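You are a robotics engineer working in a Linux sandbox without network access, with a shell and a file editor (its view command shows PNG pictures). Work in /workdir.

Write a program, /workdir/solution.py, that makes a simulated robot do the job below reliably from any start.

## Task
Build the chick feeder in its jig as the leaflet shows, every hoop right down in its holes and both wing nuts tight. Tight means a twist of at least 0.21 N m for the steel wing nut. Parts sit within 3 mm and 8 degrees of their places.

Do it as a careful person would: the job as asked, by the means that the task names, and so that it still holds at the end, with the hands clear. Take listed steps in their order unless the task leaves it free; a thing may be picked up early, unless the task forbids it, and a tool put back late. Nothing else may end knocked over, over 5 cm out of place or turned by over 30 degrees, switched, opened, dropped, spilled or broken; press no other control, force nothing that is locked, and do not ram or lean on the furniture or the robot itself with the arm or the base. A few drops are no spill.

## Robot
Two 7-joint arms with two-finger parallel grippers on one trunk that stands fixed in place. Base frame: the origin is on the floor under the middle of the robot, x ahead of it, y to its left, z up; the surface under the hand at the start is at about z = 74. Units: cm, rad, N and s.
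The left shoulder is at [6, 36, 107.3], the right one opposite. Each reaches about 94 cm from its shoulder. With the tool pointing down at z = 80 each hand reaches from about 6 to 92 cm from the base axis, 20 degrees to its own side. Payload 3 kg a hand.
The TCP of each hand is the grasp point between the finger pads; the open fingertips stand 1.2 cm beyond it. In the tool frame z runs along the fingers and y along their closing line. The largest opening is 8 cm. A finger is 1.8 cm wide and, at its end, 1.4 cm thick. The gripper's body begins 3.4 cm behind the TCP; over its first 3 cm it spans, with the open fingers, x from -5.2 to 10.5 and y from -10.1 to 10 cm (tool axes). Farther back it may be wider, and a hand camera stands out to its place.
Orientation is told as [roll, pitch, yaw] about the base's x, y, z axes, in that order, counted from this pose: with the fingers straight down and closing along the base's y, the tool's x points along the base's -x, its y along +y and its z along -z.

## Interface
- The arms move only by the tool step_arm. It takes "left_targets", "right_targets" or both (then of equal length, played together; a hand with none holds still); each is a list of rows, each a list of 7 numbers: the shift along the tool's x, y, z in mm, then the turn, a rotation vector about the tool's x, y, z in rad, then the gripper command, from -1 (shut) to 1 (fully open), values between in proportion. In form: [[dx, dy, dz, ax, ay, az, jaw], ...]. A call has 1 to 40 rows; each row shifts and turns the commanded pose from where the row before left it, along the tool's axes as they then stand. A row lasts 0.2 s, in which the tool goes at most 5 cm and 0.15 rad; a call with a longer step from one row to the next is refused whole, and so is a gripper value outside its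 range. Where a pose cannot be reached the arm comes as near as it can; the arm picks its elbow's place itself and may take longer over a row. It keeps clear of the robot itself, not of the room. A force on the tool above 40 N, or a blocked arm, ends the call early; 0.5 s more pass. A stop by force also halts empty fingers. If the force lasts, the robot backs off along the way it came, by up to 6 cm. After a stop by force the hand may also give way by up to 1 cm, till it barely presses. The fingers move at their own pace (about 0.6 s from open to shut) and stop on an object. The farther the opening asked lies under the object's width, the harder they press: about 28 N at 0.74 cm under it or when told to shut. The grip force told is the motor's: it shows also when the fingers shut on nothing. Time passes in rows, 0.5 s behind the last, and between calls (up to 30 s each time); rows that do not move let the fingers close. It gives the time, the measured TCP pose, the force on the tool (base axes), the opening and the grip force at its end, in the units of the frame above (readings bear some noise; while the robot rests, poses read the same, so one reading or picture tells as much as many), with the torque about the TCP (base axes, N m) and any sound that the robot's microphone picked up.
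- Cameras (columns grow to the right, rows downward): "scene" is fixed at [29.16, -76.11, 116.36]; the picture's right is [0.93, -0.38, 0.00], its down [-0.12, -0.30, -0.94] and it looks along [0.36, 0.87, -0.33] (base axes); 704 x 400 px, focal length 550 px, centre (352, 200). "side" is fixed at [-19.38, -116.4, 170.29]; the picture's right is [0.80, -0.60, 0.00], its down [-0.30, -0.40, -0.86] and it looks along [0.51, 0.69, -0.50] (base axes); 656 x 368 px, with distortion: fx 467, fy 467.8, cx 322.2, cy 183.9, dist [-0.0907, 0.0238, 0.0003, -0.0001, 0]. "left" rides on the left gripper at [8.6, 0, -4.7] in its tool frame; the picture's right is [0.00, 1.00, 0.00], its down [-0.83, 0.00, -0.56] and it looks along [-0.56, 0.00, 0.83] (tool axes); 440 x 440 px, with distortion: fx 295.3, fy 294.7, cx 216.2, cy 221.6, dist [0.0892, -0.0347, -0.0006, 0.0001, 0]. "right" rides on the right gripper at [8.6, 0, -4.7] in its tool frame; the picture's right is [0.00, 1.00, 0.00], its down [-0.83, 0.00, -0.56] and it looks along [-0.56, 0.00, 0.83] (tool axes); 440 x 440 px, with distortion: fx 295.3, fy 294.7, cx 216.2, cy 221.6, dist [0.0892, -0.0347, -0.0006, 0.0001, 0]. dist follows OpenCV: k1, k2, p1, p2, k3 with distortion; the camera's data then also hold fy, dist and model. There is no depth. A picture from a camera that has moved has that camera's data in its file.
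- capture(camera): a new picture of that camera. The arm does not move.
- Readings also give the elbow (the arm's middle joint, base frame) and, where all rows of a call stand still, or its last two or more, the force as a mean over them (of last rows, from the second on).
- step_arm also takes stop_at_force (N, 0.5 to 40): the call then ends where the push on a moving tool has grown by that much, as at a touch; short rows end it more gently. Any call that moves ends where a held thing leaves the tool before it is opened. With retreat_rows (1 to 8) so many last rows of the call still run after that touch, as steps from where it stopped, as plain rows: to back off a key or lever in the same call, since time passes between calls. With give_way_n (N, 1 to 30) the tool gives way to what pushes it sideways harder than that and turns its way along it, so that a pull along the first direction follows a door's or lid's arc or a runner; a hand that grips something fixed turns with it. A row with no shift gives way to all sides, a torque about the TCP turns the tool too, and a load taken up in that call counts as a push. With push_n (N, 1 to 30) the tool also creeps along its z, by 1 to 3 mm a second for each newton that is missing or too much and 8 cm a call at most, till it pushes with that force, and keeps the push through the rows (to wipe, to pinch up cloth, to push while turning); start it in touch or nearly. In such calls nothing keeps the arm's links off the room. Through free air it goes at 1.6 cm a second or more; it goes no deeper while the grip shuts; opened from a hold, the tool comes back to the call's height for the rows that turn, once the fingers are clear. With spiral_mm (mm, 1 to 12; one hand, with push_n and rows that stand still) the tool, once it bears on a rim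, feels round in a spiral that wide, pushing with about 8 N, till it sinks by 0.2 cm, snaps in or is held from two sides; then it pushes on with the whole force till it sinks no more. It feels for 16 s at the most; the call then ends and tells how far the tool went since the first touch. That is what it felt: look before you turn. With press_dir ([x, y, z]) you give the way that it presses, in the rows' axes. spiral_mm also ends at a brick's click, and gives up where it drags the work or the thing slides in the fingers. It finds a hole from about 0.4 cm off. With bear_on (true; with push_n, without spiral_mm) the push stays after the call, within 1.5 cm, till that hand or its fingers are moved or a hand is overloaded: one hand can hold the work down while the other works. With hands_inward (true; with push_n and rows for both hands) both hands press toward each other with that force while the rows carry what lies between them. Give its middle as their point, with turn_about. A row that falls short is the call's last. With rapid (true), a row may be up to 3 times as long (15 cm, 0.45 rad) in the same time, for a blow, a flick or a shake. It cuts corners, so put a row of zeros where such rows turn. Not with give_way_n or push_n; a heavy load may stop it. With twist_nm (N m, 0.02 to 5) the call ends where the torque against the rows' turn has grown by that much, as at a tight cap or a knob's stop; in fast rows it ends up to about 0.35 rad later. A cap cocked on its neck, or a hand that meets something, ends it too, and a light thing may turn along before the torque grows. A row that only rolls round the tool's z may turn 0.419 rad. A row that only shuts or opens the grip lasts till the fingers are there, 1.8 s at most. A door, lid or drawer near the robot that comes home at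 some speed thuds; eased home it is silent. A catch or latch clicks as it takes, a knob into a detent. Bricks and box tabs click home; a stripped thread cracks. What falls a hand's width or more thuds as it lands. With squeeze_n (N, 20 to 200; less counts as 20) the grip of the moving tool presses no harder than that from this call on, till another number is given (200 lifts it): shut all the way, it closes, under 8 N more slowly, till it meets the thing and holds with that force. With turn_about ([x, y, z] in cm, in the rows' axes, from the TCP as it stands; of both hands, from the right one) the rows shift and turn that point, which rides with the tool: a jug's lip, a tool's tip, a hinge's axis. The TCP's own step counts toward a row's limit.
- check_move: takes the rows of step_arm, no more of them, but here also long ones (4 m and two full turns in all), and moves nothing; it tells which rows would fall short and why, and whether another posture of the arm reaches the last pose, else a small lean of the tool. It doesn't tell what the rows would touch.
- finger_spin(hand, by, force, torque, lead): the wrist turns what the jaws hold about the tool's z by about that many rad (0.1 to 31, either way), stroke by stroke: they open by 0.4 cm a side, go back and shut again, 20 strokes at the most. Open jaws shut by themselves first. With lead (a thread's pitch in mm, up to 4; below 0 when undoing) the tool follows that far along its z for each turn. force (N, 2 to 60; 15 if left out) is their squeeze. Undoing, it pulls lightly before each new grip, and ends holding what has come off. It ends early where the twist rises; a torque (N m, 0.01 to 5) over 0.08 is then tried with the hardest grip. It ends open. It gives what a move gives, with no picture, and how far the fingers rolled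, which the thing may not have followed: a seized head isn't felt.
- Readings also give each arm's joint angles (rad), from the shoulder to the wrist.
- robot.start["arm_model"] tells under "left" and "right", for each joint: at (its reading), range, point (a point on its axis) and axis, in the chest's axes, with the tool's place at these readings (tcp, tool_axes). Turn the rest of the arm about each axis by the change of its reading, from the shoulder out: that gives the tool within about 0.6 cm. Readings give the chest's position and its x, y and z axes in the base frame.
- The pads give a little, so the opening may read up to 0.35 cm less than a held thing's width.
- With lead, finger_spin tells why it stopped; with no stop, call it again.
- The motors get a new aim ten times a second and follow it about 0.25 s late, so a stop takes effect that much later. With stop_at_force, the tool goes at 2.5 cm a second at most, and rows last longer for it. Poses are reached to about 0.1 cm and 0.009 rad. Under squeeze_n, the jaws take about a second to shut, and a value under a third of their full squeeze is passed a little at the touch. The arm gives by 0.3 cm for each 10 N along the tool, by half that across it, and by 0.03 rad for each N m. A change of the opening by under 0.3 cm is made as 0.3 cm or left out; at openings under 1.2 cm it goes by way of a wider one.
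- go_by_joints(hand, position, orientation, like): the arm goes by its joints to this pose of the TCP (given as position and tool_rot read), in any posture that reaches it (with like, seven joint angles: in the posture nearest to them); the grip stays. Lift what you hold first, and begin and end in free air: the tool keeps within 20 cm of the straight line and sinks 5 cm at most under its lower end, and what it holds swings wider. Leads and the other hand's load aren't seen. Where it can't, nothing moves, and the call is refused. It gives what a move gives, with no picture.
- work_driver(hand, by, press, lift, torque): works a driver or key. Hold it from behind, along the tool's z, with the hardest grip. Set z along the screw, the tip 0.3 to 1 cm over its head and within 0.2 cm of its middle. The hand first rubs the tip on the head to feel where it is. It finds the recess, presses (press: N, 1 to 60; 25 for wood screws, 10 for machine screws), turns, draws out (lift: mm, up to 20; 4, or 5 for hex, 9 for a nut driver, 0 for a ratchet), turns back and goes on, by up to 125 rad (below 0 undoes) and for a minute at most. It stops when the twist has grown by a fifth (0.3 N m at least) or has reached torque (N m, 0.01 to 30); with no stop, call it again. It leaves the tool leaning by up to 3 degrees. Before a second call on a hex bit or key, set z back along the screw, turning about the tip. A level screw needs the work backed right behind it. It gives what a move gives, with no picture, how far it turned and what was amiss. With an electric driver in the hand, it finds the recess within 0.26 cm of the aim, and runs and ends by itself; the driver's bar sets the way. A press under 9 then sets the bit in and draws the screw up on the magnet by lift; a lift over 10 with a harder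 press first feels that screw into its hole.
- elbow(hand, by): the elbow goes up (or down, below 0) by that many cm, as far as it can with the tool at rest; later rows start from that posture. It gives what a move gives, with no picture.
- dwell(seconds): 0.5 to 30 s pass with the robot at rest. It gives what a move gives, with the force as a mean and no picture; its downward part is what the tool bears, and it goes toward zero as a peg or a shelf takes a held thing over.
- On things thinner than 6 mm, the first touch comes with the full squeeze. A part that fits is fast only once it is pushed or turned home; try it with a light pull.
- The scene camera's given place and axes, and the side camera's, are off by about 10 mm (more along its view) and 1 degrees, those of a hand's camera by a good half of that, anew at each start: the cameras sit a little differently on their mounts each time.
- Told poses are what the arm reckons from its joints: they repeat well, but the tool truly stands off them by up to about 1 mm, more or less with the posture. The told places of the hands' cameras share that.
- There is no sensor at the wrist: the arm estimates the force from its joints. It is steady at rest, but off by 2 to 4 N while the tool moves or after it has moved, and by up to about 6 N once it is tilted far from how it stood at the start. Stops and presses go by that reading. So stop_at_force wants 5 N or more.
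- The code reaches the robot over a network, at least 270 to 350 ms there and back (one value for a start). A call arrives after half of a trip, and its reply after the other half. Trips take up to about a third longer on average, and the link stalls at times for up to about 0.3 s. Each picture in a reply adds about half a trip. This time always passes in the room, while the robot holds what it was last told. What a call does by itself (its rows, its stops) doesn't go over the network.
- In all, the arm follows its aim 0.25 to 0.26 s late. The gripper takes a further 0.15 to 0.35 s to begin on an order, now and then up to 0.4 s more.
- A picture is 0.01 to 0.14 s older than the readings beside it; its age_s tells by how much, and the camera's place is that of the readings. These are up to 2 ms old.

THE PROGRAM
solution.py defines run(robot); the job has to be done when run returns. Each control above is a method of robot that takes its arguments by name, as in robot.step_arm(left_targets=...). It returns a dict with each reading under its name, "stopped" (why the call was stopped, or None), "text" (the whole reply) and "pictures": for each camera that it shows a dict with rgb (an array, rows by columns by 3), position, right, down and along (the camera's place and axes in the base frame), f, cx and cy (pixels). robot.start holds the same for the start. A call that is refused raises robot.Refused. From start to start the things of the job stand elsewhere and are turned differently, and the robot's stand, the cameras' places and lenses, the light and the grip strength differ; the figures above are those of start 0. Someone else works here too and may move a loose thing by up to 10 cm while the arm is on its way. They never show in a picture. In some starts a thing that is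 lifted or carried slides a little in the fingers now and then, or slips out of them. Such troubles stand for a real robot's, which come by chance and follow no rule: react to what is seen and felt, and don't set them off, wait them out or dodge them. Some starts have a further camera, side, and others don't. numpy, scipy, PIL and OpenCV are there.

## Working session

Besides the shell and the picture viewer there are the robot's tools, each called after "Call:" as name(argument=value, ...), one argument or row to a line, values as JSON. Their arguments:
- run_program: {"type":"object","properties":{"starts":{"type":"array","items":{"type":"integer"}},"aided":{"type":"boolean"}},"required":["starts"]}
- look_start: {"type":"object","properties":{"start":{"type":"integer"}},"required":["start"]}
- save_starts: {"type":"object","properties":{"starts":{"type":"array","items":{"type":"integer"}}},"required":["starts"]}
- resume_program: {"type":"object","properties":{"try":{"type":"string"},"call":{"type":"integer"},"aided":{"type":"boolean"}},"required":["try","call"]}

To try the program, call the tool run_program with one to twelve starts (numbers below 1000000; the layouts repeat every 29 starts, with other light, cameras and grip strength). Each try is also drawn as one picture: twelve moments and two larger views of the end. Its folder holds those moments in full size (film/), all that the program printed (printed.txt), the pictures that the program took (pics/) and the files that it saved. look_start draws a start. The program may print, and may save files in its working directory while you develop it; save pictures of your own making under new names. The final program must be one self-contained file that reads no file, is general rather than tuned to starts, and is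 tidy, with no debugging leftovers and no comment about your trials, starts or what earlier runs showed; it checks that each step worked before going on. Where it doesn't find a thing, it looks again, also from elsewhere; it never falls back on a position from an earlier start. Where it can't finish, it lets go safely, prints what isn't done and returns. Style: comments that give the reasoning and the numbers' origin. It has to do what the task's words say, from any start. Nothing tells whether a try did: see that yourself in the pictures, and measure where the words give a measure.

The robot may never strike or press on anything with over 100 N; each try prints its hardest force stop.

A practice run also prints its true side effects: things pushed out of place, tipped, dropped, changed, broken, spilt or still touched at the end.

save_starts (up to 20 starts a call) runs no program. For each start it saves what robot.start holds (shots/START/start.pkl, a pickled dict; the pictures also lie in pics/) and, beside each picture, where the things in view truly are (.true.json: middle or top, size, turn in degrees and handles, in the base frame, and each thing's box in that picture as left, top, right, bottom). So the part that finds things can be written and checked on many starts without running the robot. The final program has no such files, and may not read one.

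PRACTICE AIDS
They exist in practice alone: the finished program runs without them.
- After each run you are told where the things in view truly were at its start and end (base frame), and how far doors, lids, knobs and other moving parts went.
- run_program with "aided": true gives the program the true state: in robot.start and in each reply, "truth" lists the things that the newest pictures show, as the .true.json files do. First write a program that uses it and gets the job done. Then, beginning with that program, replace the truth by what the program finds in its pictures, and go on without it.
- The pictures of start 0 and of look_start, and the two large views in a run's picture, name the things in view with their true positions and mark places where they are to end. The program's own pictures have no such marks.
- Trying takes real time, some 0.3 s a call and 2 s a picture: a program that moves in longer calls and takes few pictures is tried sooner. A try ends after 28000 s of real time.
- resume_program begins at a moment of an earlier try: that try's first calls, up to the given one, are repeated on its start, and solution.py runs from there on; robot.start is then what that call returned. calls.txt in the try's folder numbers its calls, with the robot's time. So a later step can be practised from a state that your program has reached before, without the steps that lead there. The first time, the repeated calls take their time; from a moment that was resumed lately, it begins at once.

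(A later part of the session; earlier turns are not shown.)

```bash
cd /workdir; cat src/55_search.py; sed -n 1,200p src/60_handle.py
```

```text
# ------------------------------------------------------ searching for things

CELL = 0.4                               # of the search grid
WORK_AREA = (30, 96), (-60, 52)          # what the arms reach of the bench


def sheet(half_x, half_y, z, step=1.0):
    return patch(Pose([0, 0, z]), half_x, half_y, step).reshape(-1, 3)


def fence(half_x, half_y, z, step=1.0):
    """Points along a rectangle's sides."""
    corners = np.array([[-1, -1, 1], [1, -1, 1], [1, 1, 1], [-1, 1, 1], [-1, -1, 1]]) * [half_x, half_y, z]
    return np.vstack([edge(a, b, spacing=step).points for a, b in zip(corners, corners[1:])])


def up_the_leaflet(xs, heights):
    return np.array([[x, z * np.tan(np.radians(LEAFLET_LEAN)), z] for x in xs for z in heights])


# For each kind: its material, points that should show it, points that should not, and the yaws to try.
LOOKS = {
    "leaflet": ("paper", up_the_leaflet(np.linspace(-20.3, 20.3, 15), (0.8, 3)),
                np.vstack([up_the_leaflet(np.linspace(-20, 20, 15), [-0.8]),
                           up_the_leaflet((-22.5, -21.8, 21.8, 22.5), (0, 0.8, 3))]), np.arange(-130, -49, 2)),
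    "rack": ("pine", sheet(12.6, 4.2, 1.8, 1.4), fence(13.8, 5.6, 1.8), np.arange(0, 180, 3)),
    "block": ("pine", sheet(3.3, 3.3, 2, 1.1), fence(4.9, 4.4, 2), np.arange(0, 180, 6)),
    "bar": ("red", sheet(11.6, 0.4, 1.2, 0.4)[::2], fence(13, 1.9, 1.2), np.arange(0, 180, 2)),
    "bracket": ("steel", np.vstack([sheet(2.4, 1.6, 0.2, 0.8) - 1.2 * X,
                                    [[UPRIGHT, y, z] for y in (-1.4, -0.5, 0.5, 1.4) for z in (2, 5, 8, 10.5)]]),
                np.vstack([[[2.5, y, 0.2] for y in np.linspace(-2, 2, 7)],
                           [[x, y, 0.2] for x in np.linspace(-2, 2, 6) for y in (-2.6, 2.6)],
                           [[UPRIGHT, y, z] for y in (-2.7, 2.7) for z in (5, 8, 10.5)]]), np.arange(0, 360, 6)),
    "nut": ("steel", sheet(0.8, 0.4, 1, 0.4), fence(2.2, 1.8, 1, 0.8), np.arange(0, 180, 30)),
}


def covered(view, things, grow=3):
    """A mask of the pixels in which known things or the fingers show."""
    mask = np.zeros(view.bright.shape, np.uint8)
    for thing in things:
        solids = thing.part.boxes if thing.part.opaque else [(thing.part.cloud.min(0), thing.part.cloud.max(0))]
        for low, high in solids:
            points = thing.pose(np.vstack([cuboid(low, high, 1.5).points, box_corners(np.array([low]), np.array([high]))[0]]))
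            seen = view.cam.inv()(points)
            points = points[np.abs(seen[:, :2]).max(1) < 1.3 * seen[:, 2]]   # as far out as the lens's model holds
            if len(points) > 2:
                cv2.fillConvexPoly(mask, cv2.convexHull(np.round(view.project(points)).astype(np.int32)), 1)
    mask = cv2.dilate(mask, np.ones((2 * grow + 1,) * 2))
    return (mask > 0) | ~view.shows(np.indices(mask.shape)[::-1].transpose(1, 2, 0), 1)


def candidates(views, kind, known, height, area=WORK_AREA, count=4):
    """The best few (score, flat pose) at which the pictures' colours look like a thing of some kind."""
    material, inside, outside, yaws = LOOKS[kind]
    rim = int(np.abs(np.vstack([inside, outside])[:, :2]).max() * 1.1 / CELL) + 4
    xs, ys = (np.arange(low - rim * CELL, high + rim * CELL, CELL) for low, high in area)
    seen = [(~covered(view, known)).astype(np.float32) for view in views]
    images = [np.dstack([view.material(material) * clear, clear]) for view, clear in zip(views, seen)]
    maps = {}
    for z in set(np.r_[inside[:, 2], outside[:, 2]]):
        grid = np.stack(np.meshgrid(xs, ys, [height + z], indexing="ij"), -1)[:, :, 0]
        total = sum(view.sample(image, grid) for view, image in zip(views, images))
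        # What no picture shows counts as rather not of that material.
        maps[z] = (total[..., 0] - 0.4 * np.maximum(1 - total[..., 1], 0)) / np.maximum(total[..., 1], 1)
    best = np.full((len(xs) - 2 * rim, len(ys) - 2 * rim), -np.inf, np.float32)
    best_yaw = np.zeros_like(best)
    for yaw in yaws:
        score = np.zeros_like(best)
        for points, weight in ((inside, 0.5 / len(inside)), (outside, -0.5 / len(outside))):
            cells = np.round(points @ turn(Z, yaw).T / CELL).astype(int) + rim
            for (i, j, _), z in zip(cells, points[:, 2]):
                score += weight * maps[z][i:i + len(best), j:j + best.shape[1]]
        best_yaw[score > best] = yaw
        best = np.maximum(best, score)
    found = []
    for _ in range(count):
        i, j = np.unravel_index(best.argmax(), best.shape)
        found.append((float(best[i, j]), flat([xs[i + rim], ys[j + rim], height], best_yaw[i, j])))
        best[max(i - 5, 0):i + 6, max(j - 5, 0):j + 6] = -np.inf
    return found


def best_fit(views, outline, guesses, solids, blockers):
    """Of several rough poses (score, pose), the one that fits colours and edges best: (merit, pose)."""
    fits = []
    for score, guess in guesses:
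        pose, share = fit_outline(views, outline, sliding(guess), np.array([0.5, 0.5, 4]), (7, 4, 2),
                                  lambda pose: solids(pose) + blockers)
        fits.append((min(score, 0.8) + share - 1 if score > 0.2 else -1, pose))
    return max(fits, key=lambda fit: fit[0])


def identify(bench, views, kind, area=WORK_AREA):
    """Adds to the bench the thing of some kind that shows best beside the known ones; returns it or None."""
    known, blockers = bench.standing(), bench.blockers()
    part, guesses = PARTS[kind], candidates(views, kind, known, bench.height, area, 8 if kind == "nut" else 3)
    outline = part.outline
    if kind == "nut":
        # Too small for more than its place from afar.  Grey patches on the bench's far edge are less likely.
        score, pose = max(guesses, key=lambda guess: guess[0] - 0.3 * (norm(guess[1].p[:2]) > 88))
        return bench.add(kind, NUT_SPOT, pose) if score > 0.35 else None
    if kind == "leaflet":
        guesses = [(score, pose @ Pose([0, 0, 0], turn(X, -LEAFLET_LEAN))) for score, pose in guesses]
    elif kind == "bar":
        guesses = [(score, pose.shifted(BAR_HALF * Z)) for score, pose in guesses]
    elif kind == "block":                # nearly square, so its colours leave a quarter turn open
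        guesses += [(score, pose.turned(Z, 90, pose.p)) for score, pose in guesses]
    elif kind == "bracket":              # its upright may mirror the wood, so the colours leave open at which end it is
        guesses += [(score, pose.turned(Z, 180, pose(-1.22 * X))) for score, pose in guesses]
    merit, pose = best_fit(views, outline, guesses, part.solids, blockers)
    if merit < -0.1:
        return None
    thing = bench.add(kind, part, pose)
    if kind in STOCK:
        take_stock(bench, views, thing)
    return thing


def take_stock(bench, views, holder):
    """Adds the hoops that stand in a rack, or the partitions in a block."""
    kind, places = STOCK[holder.name]
    part = PARTS[kind]
    for place in places:
        blockers = bench.blockers()
        for lean in (0, 12, -12) if kind == "hoop" else [0]:
            pose, share = fit_outline(views, part.outline, sliding(leaning(holder.pose @ place, lean)), np.array([0.1, 0.1, 0.5]),
                                      (4, 2), lambda pose: part.solids(pose) + blockers)
            if share > (0.6 if lean else 0.45):
                bench.add(kind, part, leaning(pose, 0)).holder = holder
                break


def overview(bench, hand, spots, distance=38):
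    """Pictures of the bench around some spots (x, y, pitch), from high above all that stands on it."""
    views = []
    for x, y, pitch in spots:
        hand.jaw = 8.0
        bench.travel(hand, hand.within_reach(viewpoint(np.array([x, y, bench.height]), distance, 0, pitch)))
        views.append(hand.look())
    return views


def close_looks(bench, hand, thing, target, count=2, nearest=15.0):
    """Pictures of a spot on a thing, from as near as there is room and from sides well apart."""
    cloud, blockers, options = bench.cloud(), bench.blockers([thing]), []
    for distance, yaw, pitch in itertools.product(nearest + np.array([0, 4, 8, 13]), range(-120, 121, 30), (-10, 5, 20, 35)):
        pose = viewpoint(target, distance, yaw, pitch)
        eye = pose(CAMERA_AT)
        if hand.slack(pose) > 1.5 and pose.p[2] > target[2] + 3:
            options.append((distance + abs(yaw) / 30 + abs(pitch - 5) / 10, pose, (eye - target) / distance))
    around = target + [[0, 0, 0.5], [1.2, 0, 0], [-1.2, 0, 0], [0, 1.2, 0], [0, -1.2, 0]]
    around = around[[all(box_gaps(pose.inv()([point]), low[None], high[None])[0] > 0.4 for pose, low, high in blockers)
                     for point in around]]
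    views, taken = [], []
    for _, pose, way in sorted(options, key=lambda option: option[0]):
        if (all(way @ other < np.cos(np.radians(32)) for other in taken) and not hidden(around, pose(CAMERA_AT), blockers).any()
                and bench.room([pose], 8, cloud) > 0.8):
            hand.jaw = 8.0
            bench.travel(hand, pose)
            views.append(hand.look())
            taken.append(way)
            if len(views) == count:
                break
    return views


def match_shape(views, pieces, material, rests, centre, reach, known, step=0.06):
    """Slides the silhouette of some convex pieces over close pictures, for each of some poses that they may rest in.

    Returns (share, pose), the best first; the share of the silhouette that shows the material runs from -1 to 1.
    """
    middle = np.vstack(pieces).mean(0)
    size = 1.5 * norm(np.vstack(pieces) - middle).max()
    level = Pose(at_height(centre, np.mean([rest(middle)[2] for rest in rests])))
    grid, n = patch(level, reach + size, reach + size, step), int(size / step)
    maps = [view.sample(np.where(covered(view, known, 1), -0.1, view.material(material)).astype(np.float32), grid)
            for view in views]
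    found = []
    for rest in rests:
        pose, total, area = rest.shifted(at_height(centre - rest(middle), 0)), 0, 0
        for view, seen in zip(views, maps):
            mask = np.zeros((2 * n + 1, 2 * n + 1), np.uint8)
            for piece in pieces:
                way = pose(piece) - view.cam.p
                cast = view.cam.p + way * ((level.p[2] - view.cam.p[2]) / way[:, 2:]) - level.p
                cv2.fillConvexPoly(mask, cv2.convexHull(np.int32(16 * (cast[:, 1::-1] / step + n))), 1, shift=4)
            total, area = total + cv2.matchTemplate(seen, mask.astype(np.float32), cv2.TM_CCORR), area + int(mask.sum())
        i, j = np.unravel_index(total.argmax(), total.shape)
        found.append((total[i, j], total[i, j] / area, pose.shifted(grid[i + n, j + n] - level.p)))
    return [match[1:] for match in sorted(found, key=lambda match: -match[0])]


def survey(bench, wanted):
    """Looks over the whole bench for things of some kinds; a second time, nearer, for any still missing."""
    missing, views = list(wanted), []
    for distance, spots in ((38, ((48, 8, 22), (48, 33, 22), (74, 30, 26), (74, 6, 28), (76, 4, 4))),
                            (30, ((42, 2, 22), (42, 24, 22), (50, 46, 22), (66, 46, 22), (62, 26, 34),
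                                  (80, 36, 22), (80, 18, 22), (78, 2, 26)))):
        for hand in bench.hands:
            views += overview(bench, hand, [(x, y * hand.sign, pitch) for x, y, pitch in spots], distance)
        # Large things first: what they hide is then left out of the search for the small ones.
        missing = [kind for kind in missing if identify(bench, views, kind) is None]
        if not missing:
            break
    return missing


def find_again(bench, thing):
    """Forgets where a thing was and looks for it: near there, else everywhere."""
    thing = thing.holder or thing
    bench.things = [t for t in bench.things if thing not in (t, t.holder)]
    x, y = thing.pose.p[:2]
    hand = bench.left if y > 0 else bench.right
    views = overview(bench, hand, [(min(x, 78), y - 7, 26), (min(x, 78), y + 7, 10)], 34)
    if not identify(bench, views, thing.name, ((x - 14, x + 14), (y - 14, y + 14))) and survey(bench, [thing.name]):
        raise Trouble(f"the {thing.name} is not to be found")


# ------------------------------------------------- picking up and putting in

PAD = np.array([0, 0, 0.3])              # the middle of the pads, in the tool frame


def grip_at(point, yaw, pitch, cost=0.0, rest=Pose([0, 0, 0])):
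    """A pair (cost, hold): a part's pose in the tool frame with the pads on one of its points.

    The point and the hand's angles are given in a level frame, in which the part has the pose `rest`.
    """
    R = down(yaw, pitch)
    return cost + abs(pitch) / 8, Pose(point - R @ PAD, R).inv() @ rest


def grips(points, yaws, pitches):
    return [grip_at(np.array(point), yaw, pitch) for point, yaw, pitch in itertools.product(points, yaws, pitches)]


def pad_height(pitch):
    """How low the pads' middle may go over a level: their corners, 0.9 cm out and on, keep 1.5 mm off it."""
    return 0.15 + 0.9 * (np.cos(np.radians(pitch)) + abs(np.sin(np.radians(pitch))))


# Where to feel for a hole, around the place that the pictures give, in steps of the holes' play.
ALL_AROUND = [np.zeros(3)] * 2 + [0.09 * heading(60 * i) for i in range(6)] + [0.18 * heading(45 * i) for i in range(8)]
IN_LINE = [step * X + aside * Y for aside in (0, 0.08, -0.08) for step in (0, 0.11, -0.11, 0.22, -0.22, 0.33, -0.33)]


@dataclass
class Handling:
    grips: list
    opening: float                       # of the jaws as they come and go
    width: tuple                         # the least and most that the jaws read when shut on it
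    entry: float = 0.0                   # height over its seat at which it first meets the trough
    watched: bool = False                # seen edge-on by its own hand, so the other one has to look too
    lead: tuple = (0, 0, 2.0)            # from where it comes to the entry, in its own axes
    grounded: bool = False               # so low that the fingertips have to touch the bench
    level_view: bool = False             # seen from the side alone while held, so only its height can be measured


NUT_PITCH = -25                          # at the studs: the box on the hand's back then clears the bracket
HANDLING = {
    "partition": Handling(grips([[0, 0, -2.0]], (0, 180), (0, 8, -8, 16, -16)), 1.8, (0.04, 0.4), -FLOOR, True),
    # A hoop is taken at a bend: on its straight top it would swing between the pads.
    "hoop": Handling(grips([[x, 0, -0.55] for x in (-1.4, 1.4)], (0, 180), (0, 8, -8, 16, -16, 24, -24)),
                     1.4, (0.04, 0.55), 1.38, True),
    # The upright passes the trough's end wall by only 1 mm, so it comes down further out.
    "bracket": Handling(grips([[UPRIGHT, 0, SLOT_BOTTOM - 1.4]], (90, -90), [0])
                        + [grip_at(np.array([UPRIGHT, 0, SLOT_BOTTOM - 1]), yaw, pitch, 1.5) for yaw in (90, -90) for pitch in (10, -10, 20, -20)],
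                        4.0, (0.04, 0.45), STUD_TOP - END_PLATE, lead=(0.6, 0, 3.0)),
    # By its wing tips, which leaves its whole face in the camera's view.
    "nut": Handling(grips([[0, 0, 1.55]], (90, -90), [NUT_PITCH]), 4.2, (2.6, 3.3), 0.95, level_view=True),
    # Off its middle, toward the camera's side, the bar's near end stays in the picture.
    "bar": Handling([grip_at(np.array([k * x, 0, pad_height(pitch) + 0.05 - BAR_HALF]), yaw, pitch, x / 3)
                     for yaw, k in ((0, -1), (180, 1)) for x in (4.5, 6, 7.5, 9) for pitch in (0, 8, -8)],
                    3.0, (1.3, 1.95), BRACKET_HEIGHT - SLOT_BOTTOM + 0.65),
}


def effort(bench, hand, tool, opening, cloud):
    """How hard it is for a hand to come down to a pose; infinite if it cannot."""
    slack = min(hand.slack(tool), hand.slack(tool.shifted(7 * Z)))
    if slack < 0.7:
        return np.inf
    room = bench.room([tool.shifted(rise * Z) for rise in (0, 2, 5)], opening, cloud)
    if room < -0.35:
        return np.inf
    # With its camera toward the robot a hand turns least; and its wrist should not lean out over other people's things.
    return (want(slack, 4, 0.5) + want(room, 1, 3) + abs(wrap(hand.split(tool)[0])) / 150
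            + want(max(46, abs(tool.p[1])), abs(tool(-25 * Z)[1]), 0.1))


def ease(bench, pose, handling, hands, cloud):
    """The least effort with which one of some hands could take a thing at some pose."""
    return min(effort(bench, hand, pose @ hold.inv(), handling.opening, cloud) for hand in hands for _, hold in handling.grips)


def plan(bench, things, handling, targets, hands=None, touching=False):
    """The easiest (cost, hand, thing, hold, target) that takes one of some things to one of some (cost, pose), or None."""
    cloud, starts, best = bench.cloud(things if touching else ()), [], None
    for hand, thing, (cost, hold) in itertools.product(hands or bench.hands, things, handling.grips):
        tool = thing.pose @ hold.inv()
        cost += effort(bench, hand, tool, handling.opening, cloud) + norm(tool.p - SHOULDER[hand.side]) / 100
        if cost < np.inf:
            starts.append((cost, hand, thing, hold))
    for cost, hand, thing, hold in sorted(starts, key=lambda start: start[0]):
        cloud = bench.cloud([thing])
        for extra, target in targets:
            if best is None or cost + extra < best[0]:
                total = cost + extra + effort(bench, hand, target @ hold.inv(), handling.opening, cloud)
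                if total < (best[0] if best else np.inf):
                    best = total, hand, thing, hold, target
    return best


def plan_seating(bench, things, seats, hands=None):
    """The easiest (hand, thing, hold, seat) that takes one of some things to one of some seats on the trough, or None."""
    choice = plan(bench, things, HANDLING[things[0].name], [(0, bench.trough.pose @ seat) for seat in seats], hands)
    note(f"plan {things[0].name} {choice and (choice[1].side, round(choice[0], 1), np.round(choice[2].pose.p, 1))}")
    return choice and (*choice[1:4], bench.trough.pose.inv() @ choice[4])


def refit(bench, thing, views):
    """A standing thing's pose in close pictures, near the one it is thought to have; or None."""
    blockers, guess = bench.blockers([thing]), thing.pose
    boxes = lambda pose: thing.part.solids(pose) + blockers
    if thing.name == "hoop":
        guess = max((leaning(guess, lean) for lean in np.arange(-14, 15, 2)),
                    key=lambda pose: support(views, HOOP.outline.placed(pose), blockers, 3)[0])
    # Hoops and partitions lean in their slots; a nut turns about its axis even when it lies.
    lean, spin = {"hoop": (2, 0.01), "partition": (2, 0.01), "nut": (0.01, 6)}.get(thing.name, (0.01, 0.01))
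    place = lambda v: sliding(guess)(v).nudged(np.radians([0, 0, 0, v[3], 0, v[4]])).shifted(v[5] * Z)
    pose, _ = fit_outline(views, thing.part.outline, place, np.array([0.3, 0.3, 2, lean, spin, 0.03]), (9, 5, 3, 2), boxes)
    # The newest picture that shows enough of it tells whether it is still there.
    seen = [support([view], thing.part.outline.placed(pose), boxes(pose)) for view in views[::-1]]
    share, count = next((found for found in seen if found[1] >= 15), seen[0])
    note(f"refit {thing.name} {share:.2f} {count} moved {np.round(pose.p - thing.pose.p, 2)} {angle_between(pose.R, thing.pose.R):.1f}")
    return pose if share > 0.5 and count >= 8 else None


def resight(bench, thing, views):
    pose = refit(bench, thing, views)
    if pose is None:
        raise Mishap(thing, "is not where it was")
    thing.pose = pose


def level_with(pose, like):
    """A pose's place and heading, but tilted like another."""
    return Pose(pose.p, turn(Z, wrap(pose.yaw - like.yaw)) @ like.R)


def between_hoops(bench, hand, hoop, hold, views):
    """Where the jaws can come down around a hoop in the rack, in which it and its neighbour may lean by 13 degrees."""
    near = [refit(bench, t, views) or t.pose for t in bench.things
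            if t.holder is hoop.holder and t is not hoop and norm(t.pose.p - hoop.pose.p) < 5]
    cloud = np.vstack([pose(HOOP.cloud) for pose in [hoop.pose] + near])
    upright = leaning(hoop.pose, 0)
    tool = upright @ hold.inv()
    off = lambda pose: norm(pose(hold.p) - hoop.pose.p)
    around = max((pose for pose in (tool.shifted(aside * tool.R[:, 1]) for aside in np.arange(-1.6, 1.65, 0.1)) if off(pose) < 0.6),
                 key=lambda pose: min(bench.room([pose], hand.jaw, cloud), 1.2) - 0.5 * off(pose), default=tool)
    if near and bench.room([around], hand.jaw, cloud) < 0:
        # Two that lean together leave no gap for a finger, so the edge of a fingertip tips this one the other way.
        away = tool.R[:, 1] * np.sign((upright.p - leaning(near[0], 0).p) @ tool.R[:, 1])
        pads = hoop.pose.p + 0.9 * away + pad_height(np.degrees(np.arccos(-tool.R[2, 2]))) * Z
        hand.jaw = 0.0
        drag(bench, hand, Pose(pads - tool.R @ PAD, tool.R), away * (0.6 + (upright.p - hoop.pose.p) @ away), 0.2)
        raise Mishap(hoop, "leaned against its neighbour")
    return around


def take(bench, hand, thing, hold, handling):
    """Looks at a thing once more and shuts the jaws on it."""
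    hand.jaw, views = handling.opening, []
    tool = thing.pose @ hold.inv()
    above = tool.shifted((thing.top + 3.5 - tool.p[2]) * Z)
    # A picture from the side gives what one along the jaws' plane cannot.
    cloud = bench.cloud()
    sides = [above.shifted(3 * Z + k * 6 * above.R[:, 1]) for k in (-1, 1)] + [above.shifted(5 * Z)]
    aside = max(sides, key=lambda pose: min(hand.slack(pose), bench.room([pose], hand.jaw, cloud), 1.5))
    for pose in (aside, above):
        bench.travel(hand, pose)
        views.append(hand.look())
    resight(bench, thing, views)
    upright = leaning(thing.pose, 0) if thing.name == "hoop" else level_with(thing.pose, tool @ hold)
    tool = upright @ hold.inv()
    around = between_hoops(bench, hand, thing, hold, views) if thing.name == "hoop" and thing.holder else tool
    if (hand.move(around.shifted((above.p[2] - around.p[2]) * Z)) or hand.move(around.shifted(0.7 * Z), 0.5, stop_at_force=10)
            or hand.settle(tool.shifted(0.2 * handling.grounded * Z))):
        hand.move(above)
        raise Mishap(thing, "could not be reached without touching something")
    try:
        if norm(around.p - tool.p) < 0.4:
            resight(bench, thing, views + [hand.look()])
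        else:
            thing.pose = upright
        if handling.grounded:
            hand.press(tool.shifted(-0.35 * Z), 5, 0.05)
            note(f"ground {hand.pose.p[2] - tool.p[2]:.2f} {hand.force}")
        hand.grip(0)
        note(f"grip {hand.opening}")
        if not handling.width[0] < hand.opening < handling.width[1]:
            raise Mishap(thing, "was not between the jaws")
    except Mishap:
        hand.grip(handling.opening)
        hand.move(above)
        raise
    # The pads centre and square it; along them it stays where it stood.
    off = hand.pose.inv()(thing.pose(hold.inv()(PAD))) - PAD
    hand.held, hand.hold = thing, hold.shifted(off * [1, 0, 1])


def pick(bench, hand, thing, hold, handling):
    take(bench, hand, thing, hold, handling)
    hand.move(hand.aim.shifted(2 * Z), 0.4)


def let_go(bench, hand, opening):
```

```bash
cd /workdir; sed -n 200,540p src/60_handle.py
```

```text
def let_go(bench, hand, opening):
    """Opens the jaws, at first only a little so that they do not fling the thing over, and leaves upward."""
    thing, hand.held = hand.held, None
    thing.pose = hand.pose @ hand.hold
    hand.grip(hand.opening + 0.5)
    hand.grip(opening)
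    hand.move(hand.aim.shifted((thing.top + 3 - hand.aim.p[2]) * Z), 0.6)


def set_down(bench, hand, target, opening):
    """Puts the held thing on the bench."""
    tool = target.shifted((hand.trough.p[2] - RIM - bench.height + 0.15) * Z) @ hand.hold.inv()
    bench.travel(hand, tool.shifted(2.5 * Z))
    hand.move(tool.shifted(1.0 * Z))
    hand.press(tool, 6)                  # it lands early if it has slid down between the pads
    let_go(bench, hand, opening)


def drag(bench, hand, tool, way, step):
    """Lays the fingertips on something, at a tool pose, and draws it along a way.  Returns False if nothing was there."""
    bench.travel(hand, tool.shifted(1.5 * Z))
    hand.move(tool.shifted(0.3 * Z), 0.4)
    touched = hand.press(tool.shifted(-0.35 * Z), 5, 0.05)
    note(f"drag {hand.side} {np.round(tool.p, 1)} {np.round(way, 2)} touch {bool(touched)} {hand.pose.p - tool.p} {hand.force}")
    if touched:
        hand.follow([hand.aim] * 3 + hand.line(hand.aim.shifted(way), step), push_n=6)
    note(f"    drawn {hand.pose.p - tool.p} {hand.force}")
    hand.move(hand.aim.shifted(1.5 * Z), 0.3)
    return touched


def draw_out(bench, bar):
    """Slides a bar that lies too near the leaflet or the feeder for the hand's wide body to where it can be taken."""
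    cloud, targets = bench.cloud([bar]), []
    low = cKDTree(cloud[cloud[:, 2] < bar.top + 1])
    for way in itertools.product((0, -5, 5, -10, 10), np.arange(-10, 10.5, 1)):
        way = bar.pose.R[:, :2] @ way
        gaps = [low.query(bar.pose(BAR.cloud) + share * way)[0].min() for share in np.linspace(0, 1, 8)]
        if min(gaps) >= min(gaps[0], 1.0):
            targets.append((ease(bench, bar.pose.shifted(way), HANDLING["bar"], bench.hands, cloud) + norm(way) / 4, bar.pose.shifted(way)))
    # Open jaws in line with it, a fingertip on either side of its middle, keep it from turning.
    handling = Handling([grip_at(np.array([x, 0, BAR_HALF + pad_height(pitch) - 0.15]), yaw, pitch, abs(x) / 2)
                         for x in (0, -3, 3) for yaw in (90, -90) for pitch in (0, 10, -10)], 8.0, ())
    choice = plan(bench, [bar], handling, [target for target in targets if target[0] < np.inf], touching=True)
    if choice is None:
        raise Trouble("no hand can get at the bar")
    _, hand, _, hold, target = choice
    hand.jaw = handling.opening
    resight(bench, bar, close_looks(bench, hand, bar, bar.pose.p, 1, 19))
    if not drag(bench, hand, bar.pose @ hold.inv(), target.p - bar.pose.p, 0.5):
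        raise Mishap(bar, "was not under the fingers")
    bar.pose = target
    return True


def beside_feeder(bench, thing):
    return np.vstack([bench.cloud([thing]), bench.trough.pose(FEEDER.cloud)])


def free_spots(bench, thing, rest, handling, hands, otherwise=np.inf):
    """Pairs (cost, flat pose) on the near half of the bench where one of some hands could take a resting thing.

    otherwise: the cost of a spot where they could not.
    """
    cloud, spots = beside_feeder(bench, thing), []
    size = norm(rest(thing.part.cloud)[:, :2]).max()
    for x, y in itertools.product((40, 45, 50, 58), range(-42, 43, 7)):
        space = norm(cloud[:, :2] - [x, y]).min() - size
        for yaw in range(0, 360, 45) if space > 3.3 else ():
            spot = flat([x, y, bench.height], yaw)
            cost = min(ease(bench, spot @ rest, handling, hands, cloud), otherwise)
            spots.append((cost + want(space, 11.3, 0.03) + norm(spot.p - thing.pose.p) / 15, spot))
    return sorted((spot for spot in spots if spot[0] < np.inf), key=lambda spot: spot[0])


def make_room(bench, thing):
    """Moves the nearest loose bracket away from a thing: so tall, it bars the hand's wide body.  False if there is none."""
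    gap = lambda pose: norm((pose(UPRIGHT * X) - thing.middle)[:2])
    handling, rest = HANDLING["bracket"], Pose(1.22 * X)
    for bracket in sorted((t for t in bench.things if t.name == "bracket" and t.seat is None and t is not thing), key=lambda t: gap(t.pose)):
        if gap(bracket.pose) < 17:
            targets = [(cost, spot @ rest) for cost, spot in free_spots(bench, bracket, rest, handling, bench.hands) if gap(spot @ rest) > 20]
            choice = plan(bench, [bracket], handling, targets)
            if choice:
                note(f"make room {bracket.pose.p} -> {choice[4].p}")
                pick(bench, choice[1], bracket, choice[3], handling)
                set_down(bench, choice[1], choice[4], handling.opening)
                return True
    return False


def put_aside(bench, hand):
    """Lays the held thing on a free spot of the bench, as it hangs in the jaws."""
    thing, cloud = hand.held, bench.cloud()
    now = hand.pose @ hand.hold
    rest = Pose(-at_height(now(thing.part.cloud).mean(0) - now.p, (now(thing.part.cloud) - now.p)[:, 2].min()), now.R)
    spots = [flat([x, y, bench.height], yaw) @ rest for x in (40, 46, 52) for y in range(-42, 43, 7) for yaw in range(0, 360, 45)]
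    target = min(spots, key=lambda spot: effort(bench, hand, spot @ hand.hold.inv(), hand.opening + 2, cloud)
                 + want(cKDTree(cloud).query(spot(thing.part.cloud))[0].min(), 8) + norm(spot.p - now.p) / 15)
    set_down(bench, hand, target, hand.opening + 2)


def watch_from(bench, hand, target):
    """Brings the other hand to where it sees what this one holds from the side."""
    other, cloud = bench.other(hand), bench.cloud()
    poses = [viewpoint(target, distance, -other.sign * yaw, pitch) for distance in (24, 28)
             for yaw, pitch in ((52, -26), (40, -24), (62, -20), (45, -14))]
    blockers = bench.blockers([bench.trough])
    usable = [pose for pose in poses if other.slack(pose) > 2 and bench.room([pose], 8, cloud) > 1]
    if not usable:
        return None
    pose = min(usable, key=lambda pose: hidden(target + sheet(3, 2, 3), pose(CAMERA_AT), blockers).mean().round(1))
    if norm(pose.p - other.aim.p) > 4:
        other.jaw = 8.0
        bench.travel(other, pose, polite=False, within=12)   # the robot stops it short of the working arm
    return other


def follow_trough(bench, hand, view, blockers):
    """Corrects this arm's idea of the trough, and of all that is built into it."""
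    trough = locate_trough([view], hand.trough, blockers)
    if trough is not None:
        note(f"trough {hand.side} {np.round(trough.p - hand.trough.p, 2)} {trough.yaw - hand.trough.yaw:.2f}")
        hand.trough = trough
    for thing in bench.things:
        if thing.seat is not None:
            thing.pose = hand.trough @ thing.seat


def look_at_work(bench, hand, watcher):
    """Pictures from a hand over the trough and from the one that watches it, if any, in the first one's reckoning."""
    views = [hand.look()]
    around = bench.blockers([bench.trough])
    if hand.held:
        around += hand.held.part.solids(hand.pose @ hand.hold)
    if watcher:
        views.append(watcher.look(hand))
        follow_trough(bench, watcher, views[1], around)
    follow_trough(bench, hand, views[0], around)
    if watcher:
        # Both see the same trough, which takes out the difference between the two arms' reckoning.
        views[1].cam = hand.trough @ watcher.trough.inv() @ views[1].cam
    return views


def measure_hold(bench, hand, views, level_view):
    """Finds from pictures how the held thing now sits in the jaws: it may have slid down, or swung about the pads."""
    part, blockers = hand.held.part, bench.blockers()
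    boxes = lambda pose: part.solids(pose) + blockers
    before = hand.pose @ hand.hold
    usual = np.array([support([view], part.outline.placed(before), boxes(before))[1] for view in views])
    spread = np.array([1e-3, 0.02, 0.2, 0.5, 1e-2, 1e-2] if level_view else [0.2, 0.02, 0.2, 0.5, 3, 0.3])

    def slid(hold, x, y, drop, roll, pitch, yaw):
        R = Rotation.from_rotvec([roll, pitch, yaw], degrees=True).as_matrix()
        return hand.pose @ Pose(PAD + [x, y, 0] - R @ PAD, R) @ hold.shifted(-drop * hand.pose.R[2])

    def shown(pose, reach=1):
        # A pose gains nothing by hiding most of the thing from view.
        seen = np.array([support([view], part.outline.placed(pose), boxes(pose), reach) for view in views])
        return np.mean(seen[:, 0] * np.minimum(seen[:, 1] / (0.85 * usual + 1), 1))

    def fit(guess, reaches):
        hold = hand.pose.inv() @ guess
        pose, _ = fit_outline(views, part.outline, lambda v: slid(hold, *v), spread, reaches, boxes)
        # Of two that fit alike, the one that has moved less is the likelier.
        return shown(pose) - 0.05 * np.tanh(norm(pose(part.cloud) - before(part.cloud)).mean()), pose

    fits = [fit(before, (6, 4, 2, 1.5))]
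    for widest in [0] if level_view else (9, 36):
        guesses = [slid(hand.hold, 0, 0, drop, 0, swing, 0)
                   for drop in np.arange(-0.6, 2.5, 0.3) for swing in range(-widest, widest + 1, 3)]
        fits += [fit(guess, (4, 3, 2, 1.5)) for guess in sorted(guesses, key=lambda pose: -shown(pose, 3))[:3 + widest // 15]]
        share, pose = max(fits, key=lambda found: found[0])
        if share > 0.8:
            break
    change = before.inv() @ pose
    note(f"hold {hand.held.name} {share:.2f} {np.round(change.p, 2)} {np.round(Rotation.from_matrix(change.R).as_rotvec(degrees=True), 1)}")
    if share > 0.4:
        hand.hold = hand.pose.inv() @ pose


def feel_in(bench, hand, seat, handling, watcher):
    """Brings the held thing over its seat and lowers it; where it meets the rim, it tries again a little aside."""
    tool = lambda rise, aside=np.zeros(3): hand.trough @ seat.shifted(rise * Z + aside) @ hand.hold.inv()
    measure = lambda: measure_hold(bench, hand, look_at_work(bench, hand, watcher), handling.level_view)
    hover, lead = handling.entry + 0.4, seat.R @ handling.lead
    measure()
    # If it has shifted in the jaws, the hand makes up for that while it is still high.
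    if bench.room([tool(0), tool(hover)], hand.opening + 0.5, bench.cloud()) < -0.6 or hand.slack(tool(0)) < 0:
        return False
    hand.follow(hand.line(tool(hover, lead), 1.0) + hand.line(tool(hover + 0.5, lead * [1, 1, 0]), 1.0, tool(hover, lead)))
    for aside in IN_LINE if handling.level_view else ALL_AROUND:
        for _ in range(3):
            before = tool(hover)
            measure()
            hand.settle(tool(hover, aside))
            if norm(tool(hover).p - before.p) < 0.4:
                break
        stopped = hand.press(tool(handling.entry - 0.45, aside), 6)
        left = hand.pose.p[2] - tool(0).p[2]
        note(f"probe {aside} {bool(stopped)} {handling.entry - left:.2f} F {hand.force}")
        if left < handling.entry - 0.2:
            stopped = hand.press(tool(-0.25), 8, 0.15)
            left = hand.pose.p[2] - tool(0).p[2]
            note(f"home {bool(stopped)} {left:.2f} F {hand.force}")
            if left < 0.4:
                return True
        hand.move(hand.aim.shifted((tool(hover + 0.3).p[2] - hand.aim.p[2]) * Z), 0.4)
    return False


def leave_in(bench, hand, seat, handling):
    """Lets go of the held thing in its seat."""
    thing = hand.held
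    if thing.name == "hoop":
        # In the middle of its holes a hoop falls over by 7.5 degrees; tipped against their wall, 1 mm off, it stands.
        hand.move(hand.aim.shifted(0.4 * Z), 0.3)
        hand.move(hand.trough @ seat.turned(Y, 1.5, seat(-HOOP_DROP * Z)).shifted(0.08 * X) @ hand.hold.inv(), 0.25)
    let_go(bench, hand, min(handling.opening, 1.1) if thing.name == "hoop" else handling.opening)
    thing.holder, thing.seat, thing.pose = None, seat, hand.trough @ seat


def insert(bench, hand, seat, handling):
    """Puts the held thing into its seat on the trough, lets go and leaves upward."""
    thing = hand.held
    for _ in range(2):
        bench.travel(hand, hand.trough @ seat.shifted((handling.entry + 0.4) * Z + seat.R @ handling.lead) @ hand.hold.inv())
        watcher = watch_from(bench, hand, hand.trough(seat.p) - 1.5 * Z) if handling.watched else None
        if feel_in(bench, hand, seat, handling, watcher):
            return leave_in(bench, hand, seat, handling)
    put_aside(bench, hand)
    raise Mishap(thing, "would not go into its place")


def as_built(bench, hand, thing, views):
    """How a built-in thing sits, and the share of its outline that the pictures bear out."""
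    seat, part, blockers = hand.trough @ thing.seat, thing.part, bench.blockers([thing])
    boxes = lambda pose: part.solids(pose) + blockers
    # A hoop may lean in its holes, a bracket turn about its stud, and the bar spin as it likes.
    guesses = {"hoop": [leaning(seat.shifted(0.7 * Z), angle).shifted(-0.7 * Z) for angle in range(-8, 9, 2)],
               "bracket": [seat @ flat([0, 0, 0], angle) for angle in range(-8, 9, 2)],
               "bar": [seat @ Pose([0, 0, 0], turn(X, angle)) for angle in range(-45, 45, 5)]}.get(thing.name, [seat])
    guess = max(guesses, key=lambda pose: support(views, part.outline.placed(pose), boxes(pose), 2)[0])
    pose, share = fit_outline(views, part.outline, lambda v: guess.nudged(np.r_[v[:3], np.radians(v[3:])]),
                              np.array([0.1, 0.1, 0.15, 1.5, 1.5, 1.5]), (6, 4, 2, 1.5), boxes)
    note(f"inspect {thing.name} {share:.2f} {np.round(seat.inv()(pose.p), 2)} {np.round(Rotation.from_matrix(seat.R.T @ pose.R).as_rotvec(degrees=True), 1)} {[(t['centre'], t['yaw'], t['tilt']) for t in truths(hand, thing.name) if norm(t['centre'] - pose(part.cloud.min(0) / 2 + part.cloud.max(0) / 2)) < 1.4]}")
    return pose, share


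def straighten(bench, thing, pose):
    """Takes hold of a built-in thing as it stands and sets it square in its seat."""
    handling, seat = HANDLING[thing.name], thing.seat
    thing.pose, thing.seat = pose, None
    note(f"straighten {thing.name}")
    choice = plan_seating(bench, [thing], [seat])
    try:
        if choice:
            hand, _, hold, _ = choice
            take(bench, hand, thing, hold, handling)
            look_at_work(bench, hand, None)
            hand.follow(hand.line(hand.trough @ seat.shifted(0.03 * Z) @ hand.hold.inv(), 0.15, twist=2.0), stop_at_force=15)
            leave_in(bench, hand, seat, handling)
    except Mishap as mishap:
        print(mishap)                    # the next look tells what has become of it
    thing.pose, thing.seat = bench.trough.pose @ seat, seat


def make_sure(bench, hand, thing, look):
    """Checks a built-in thing in the pictures that look() takes, and sets it right if need be.  False if it is not there."""
    # A hoop's lean is seen to at the end, so it is judged at its tips.
    point, shift, angle = {"hoop": (-HOOP_DROP * Z, 0.3, 10), "bracket": (0 * Z, 0.3, 3),
                           "partition": (-2.4 * Z, 0.3, 6), "bar": (0 * Z, 0.4, 180)}[thing.name]
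    for _ in range(3):
        pose, share = as_built(bench, hand, thing, look())
        if share < 0.65:                 # perhaps only a poor point of view
            pose, share = as_built(bench, hand, thing, close_looks(bench, hand, thing, thing.middle, 3, 19))
        seat = hand.trough @ thing.seat
        if share < 0.55:
            return False
        if norm(pose(point) - seat(point)) < shift and angle_between(pose.R, seat.R) < angle:
            break
        straighten(bench, thing, pose)
    return True


def either_way(pose):
    return [pose, pose.turned(Z, 180, pose.p)]


def loose(bench, kind, suits=lambda thing: True):
    """The things of a kind that are not built in yet, from left to right.  If none is known, one is looked for."""
    for _ in range(2):
        things = [t for t in bench.things if t.name == kind and t.seat is None and suits(t)]
        if things:
            return sorted(things, key=lambda t: -t.pose.p[1])
        holders = [t for t in bench.things if t.name in STOCK and STOCK[t.name][0] == kind]
        if holders:
            find_again(bench, holders[0])
        else:
            survey(bench, [next((holder for holder in STOCK if STOCK[holder][0] == kind), kind)])
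    raise Trouble(f"there is no {kind} left to be seen")


def persist(bench, step, tries=8):
    """Does a step; after a mishap it finds the thing anew and starts the step over."""
    for _ in range(tries):
        mark(bench, "step")
        try:
            return step()
        except Mishap as mishap:
            print(f"{mishap}: looking again")
            note(f"MISHAP {mishap}")
            find_again(bench, mishap.thing)
    raise Trouble(f"a step went wrong {tries} times")


def build_in(bench, kind, seats):
    """Puts a thing of some kind into one of some equally good seats."""
    # Hoops go from left to right on the bench as on the trough, so each arm works on its own side.
    things, handling = loose(bench, kind)[:1 if kind == "hoop" else None], HANDLING[kind]
    choice = plan_seating(bench, things, seats)
    if choice is None and (kind == "bar" and draw_out(bench, things[0]) or make_room(bench, things[0])):
        choice = plan_seating(bench, things, seats)
    if choice is None:
        raise Mishap(things[0], "is out of the hands' reach")
    hand, thing, hold, seat = choice
    pick(bench, hand, thing, hold, handling)
    insert(bench, hand, seat, handling)
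    above = hand.aim

    def look():
        if norm(hand.aim.p - above.p) > 1:
            bench.travel(hand, above)
        return look_at_work(bench, hand, watch_from(bench, hand, thing.pose.p - 1.5 * Z) if handling.watched else None)

    if not make_sure(bench, hand, thing, look):
        thing.seat = None
        raise Mishap(thing, "is not in its place")
```

```bash
cd /workdir; cat dev/n.sh; for s in 125 128 129 131 135; do echo "== $s"; grep -n -B6 -A2 "not on its stud" runs/036_start$s/notes.txt | head -24 | cut -c1-170; done
```

```text
#!/bin/bash
# n.sh run start [grep -v pattern]
grep -v "${3:-^$}" /workdir/runs/$(printf %03d $1)*_start$2/notes.txt | sed 's/stopped in row//; s/the force on the tool changed by as much as was asked; the commanded pose now l//; s/the torque grew by the amount asked; the commanded pose is now the measured one/TQ/' | cut -c1-${W:-170}
== 125
526-1743 #237 trough left [-0.01  0.12 -0.02] 0.02
527-1743 #237 wings [0.44, 0.43, 0.34, 0.44] [ 0.01 -0.1  -0.55] 133 [([58.9, 9.7, 76.7], 131.0, 0)]
528-1751 #237 STOP stopped in row 6 (left hand): the torque grew by the amount asked; the commanded pose is now the measured one [58.96  9.85 77.71] F[1.8 0.2 0.1]
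529-1752 #237 tighten 23->11 w 1.2 pried 0.00 twist 0.39 F [1.8 0.2 0.1] [1.  0.4 0.2]
530-1754 #238 trough left [0.01 0.06 0.02] 0.01
531-1754 #238 wings [0.44, 0.49, 0.36, 0.4] [ 0.05 -0.05 -0.63] 129 [([59.0, 9.7, 76.7], 125.0, 0)]
532:1763 #238 MISHAP the nut is not on its stud
533-1828 #251 study [0.33, 0.28, 0.27, 0.34, 0.27, 0.27, 0.27, 0.28, 0.27, 0.31]
534-1828 #251   left [93.  18.  74.8] [0.06 1.   0.  ]
== 128
262-1092 #160 inspect bracket 0.71 [ 0.02 -0.04 -0.01] [-0.2  0.5  2.6] [([59.2, 8.3, 81.7], 93.0, 0)]
263-1099 #161 trough left [-0.04 -0.07  0.02] -0.07
264-1099 #161 wings [0.73, 0.73, 0.72, 0.54] [ 0.07  0.   -0.57] -139 [([59.1, 9.6, 76.7], -140.0, 0)]
265-1109 #161 tighten -17->-45 w 1.24 pried 0.00 twist 0.03 F [-6.4  2.   2.3] [ 0.8 -0.6 -1.1]
266-1111 #162 trough left [ 0.01 -0.01  0.01] 0.02
267-1111 #162 wings [0.69, 0.68, 0.69, 0.65] [ 0.01  0.   -0.6 ] -157 [([59.1, 9.6, 76.7], -154.0, 0)]
268:1122 #162 MISHAP the nut is not on its stud
269-1220 #192 study [0.94, 0.69, 0.4, 0.33, 0.35, 0.31, 0.37, 0.38, 0.37, 0.33]
270-1220 #192   right [44.5  0.5 74.9] [0. 0. 1.]
== 129
302-1337 #178 stroke 315 45->-45 w 2.97 M 0.10 F [ 5.8 -0.3  0. ]
303-1347 #178 stroke 405 45->-45 w 1.3 M 0.09 F [ 5.7 -2.5  0.4]
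304-1356 #178 stroke 495 45->-45 w 2.97 M -0.01 F [4.1 0.1 0.5]
305-1367 #178 stroke 585 45->-45 w 1.3 M 0.07 F [ 5.5 -0.8  0.1]
306-1376 #178 stroke 675 45->-45 w 2.97 M 0.11 F [ 5.5 -2.6  1.1]
307-1386 #178 stroke 765 45->-45 w 1.22 M 0.17 F [ 6.2 -2.9  1.6]
308:1396 #178 MISHAP the nut is not on its stud
309-1469 #191 study [0.3, 0.28, 0.26, 0.28, 0.34, 0.29, 0.28, 0.3, 0.33, 0.25]
310-1469 #191   left [93.6 20.  74.6] [0.31 0.95 0.  ]
== 131
318-1252 #179 stroke 0 0->-45 w 2.94 M 0.01 F [ 5.7 -0.3  1.6]
319-1262 #179 stroke 45 45->-45 w 1.3 M 0.06 F [8.2 1.3 1.4]
320-1272 #179 stroke 135 45->-45 w 2.94 M 0.12 F [ 5.5 -1.5  1. ]
321-1282 #179 stroke 225 45->-45 w 1.27 M -0.01 F [ 7.5 -0.2  0.4]
322-1291 #179 stroke 315 45->-45 w 2.94 M 0.01 F [ 6.9 -2.8  0.9]
323-1301 #179 stroke 405 45->-45 w 1.21 M 0.08 F [ 8.7 -1.3  2.1]
324:1310 #179 MISHAP the nut is not on its stud
325-1432 #208 study [0.38, 0.39, 0.3, 0.29, 0.31, 0.31, 0.3, 0.3, 0.3, 0.32]
326-1432 #208   left [94.3 25.2 74.9] [0. 0. 1.]
== 135
310-1422 #178 stroke 855 45->-45 w 2.96 M 0.09 F [ 3.5 -1.3 -0.1]
311-1432 #178 stroke 945 45->-45 w 1.25 M -0.04 F [3.6 0.5 2.7]
312-1442 #178 stroke 1035 45->-45 w 2.96 M -0.01 F [ 2.5 -1.7  0.2]
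313-1451 #178 stroke 1125 45->-45 w 1.25 M 0.00 F [ 1.1 -0.6  0.6]
314-1460 #178 stroke 1215 45->-45 w 2.93 M -0.13 F [ 2.3 -2.6  0.5]
315-1471 #178 stroke 1305 45->-45 w 1.22 M -0.07 F [ 3.  -1.1  3.3]
316:1481 #178 MISHAP the nut is not on its stud
317-1509 #182 study [0.23, 0.08, 0.14, 0.15, 0.13, 0.15, 0.12, 0.14, 0.19, 0.08]
318-1509 #182   right [65.8 -4.5 75. ] [0. 0. 1.]
```

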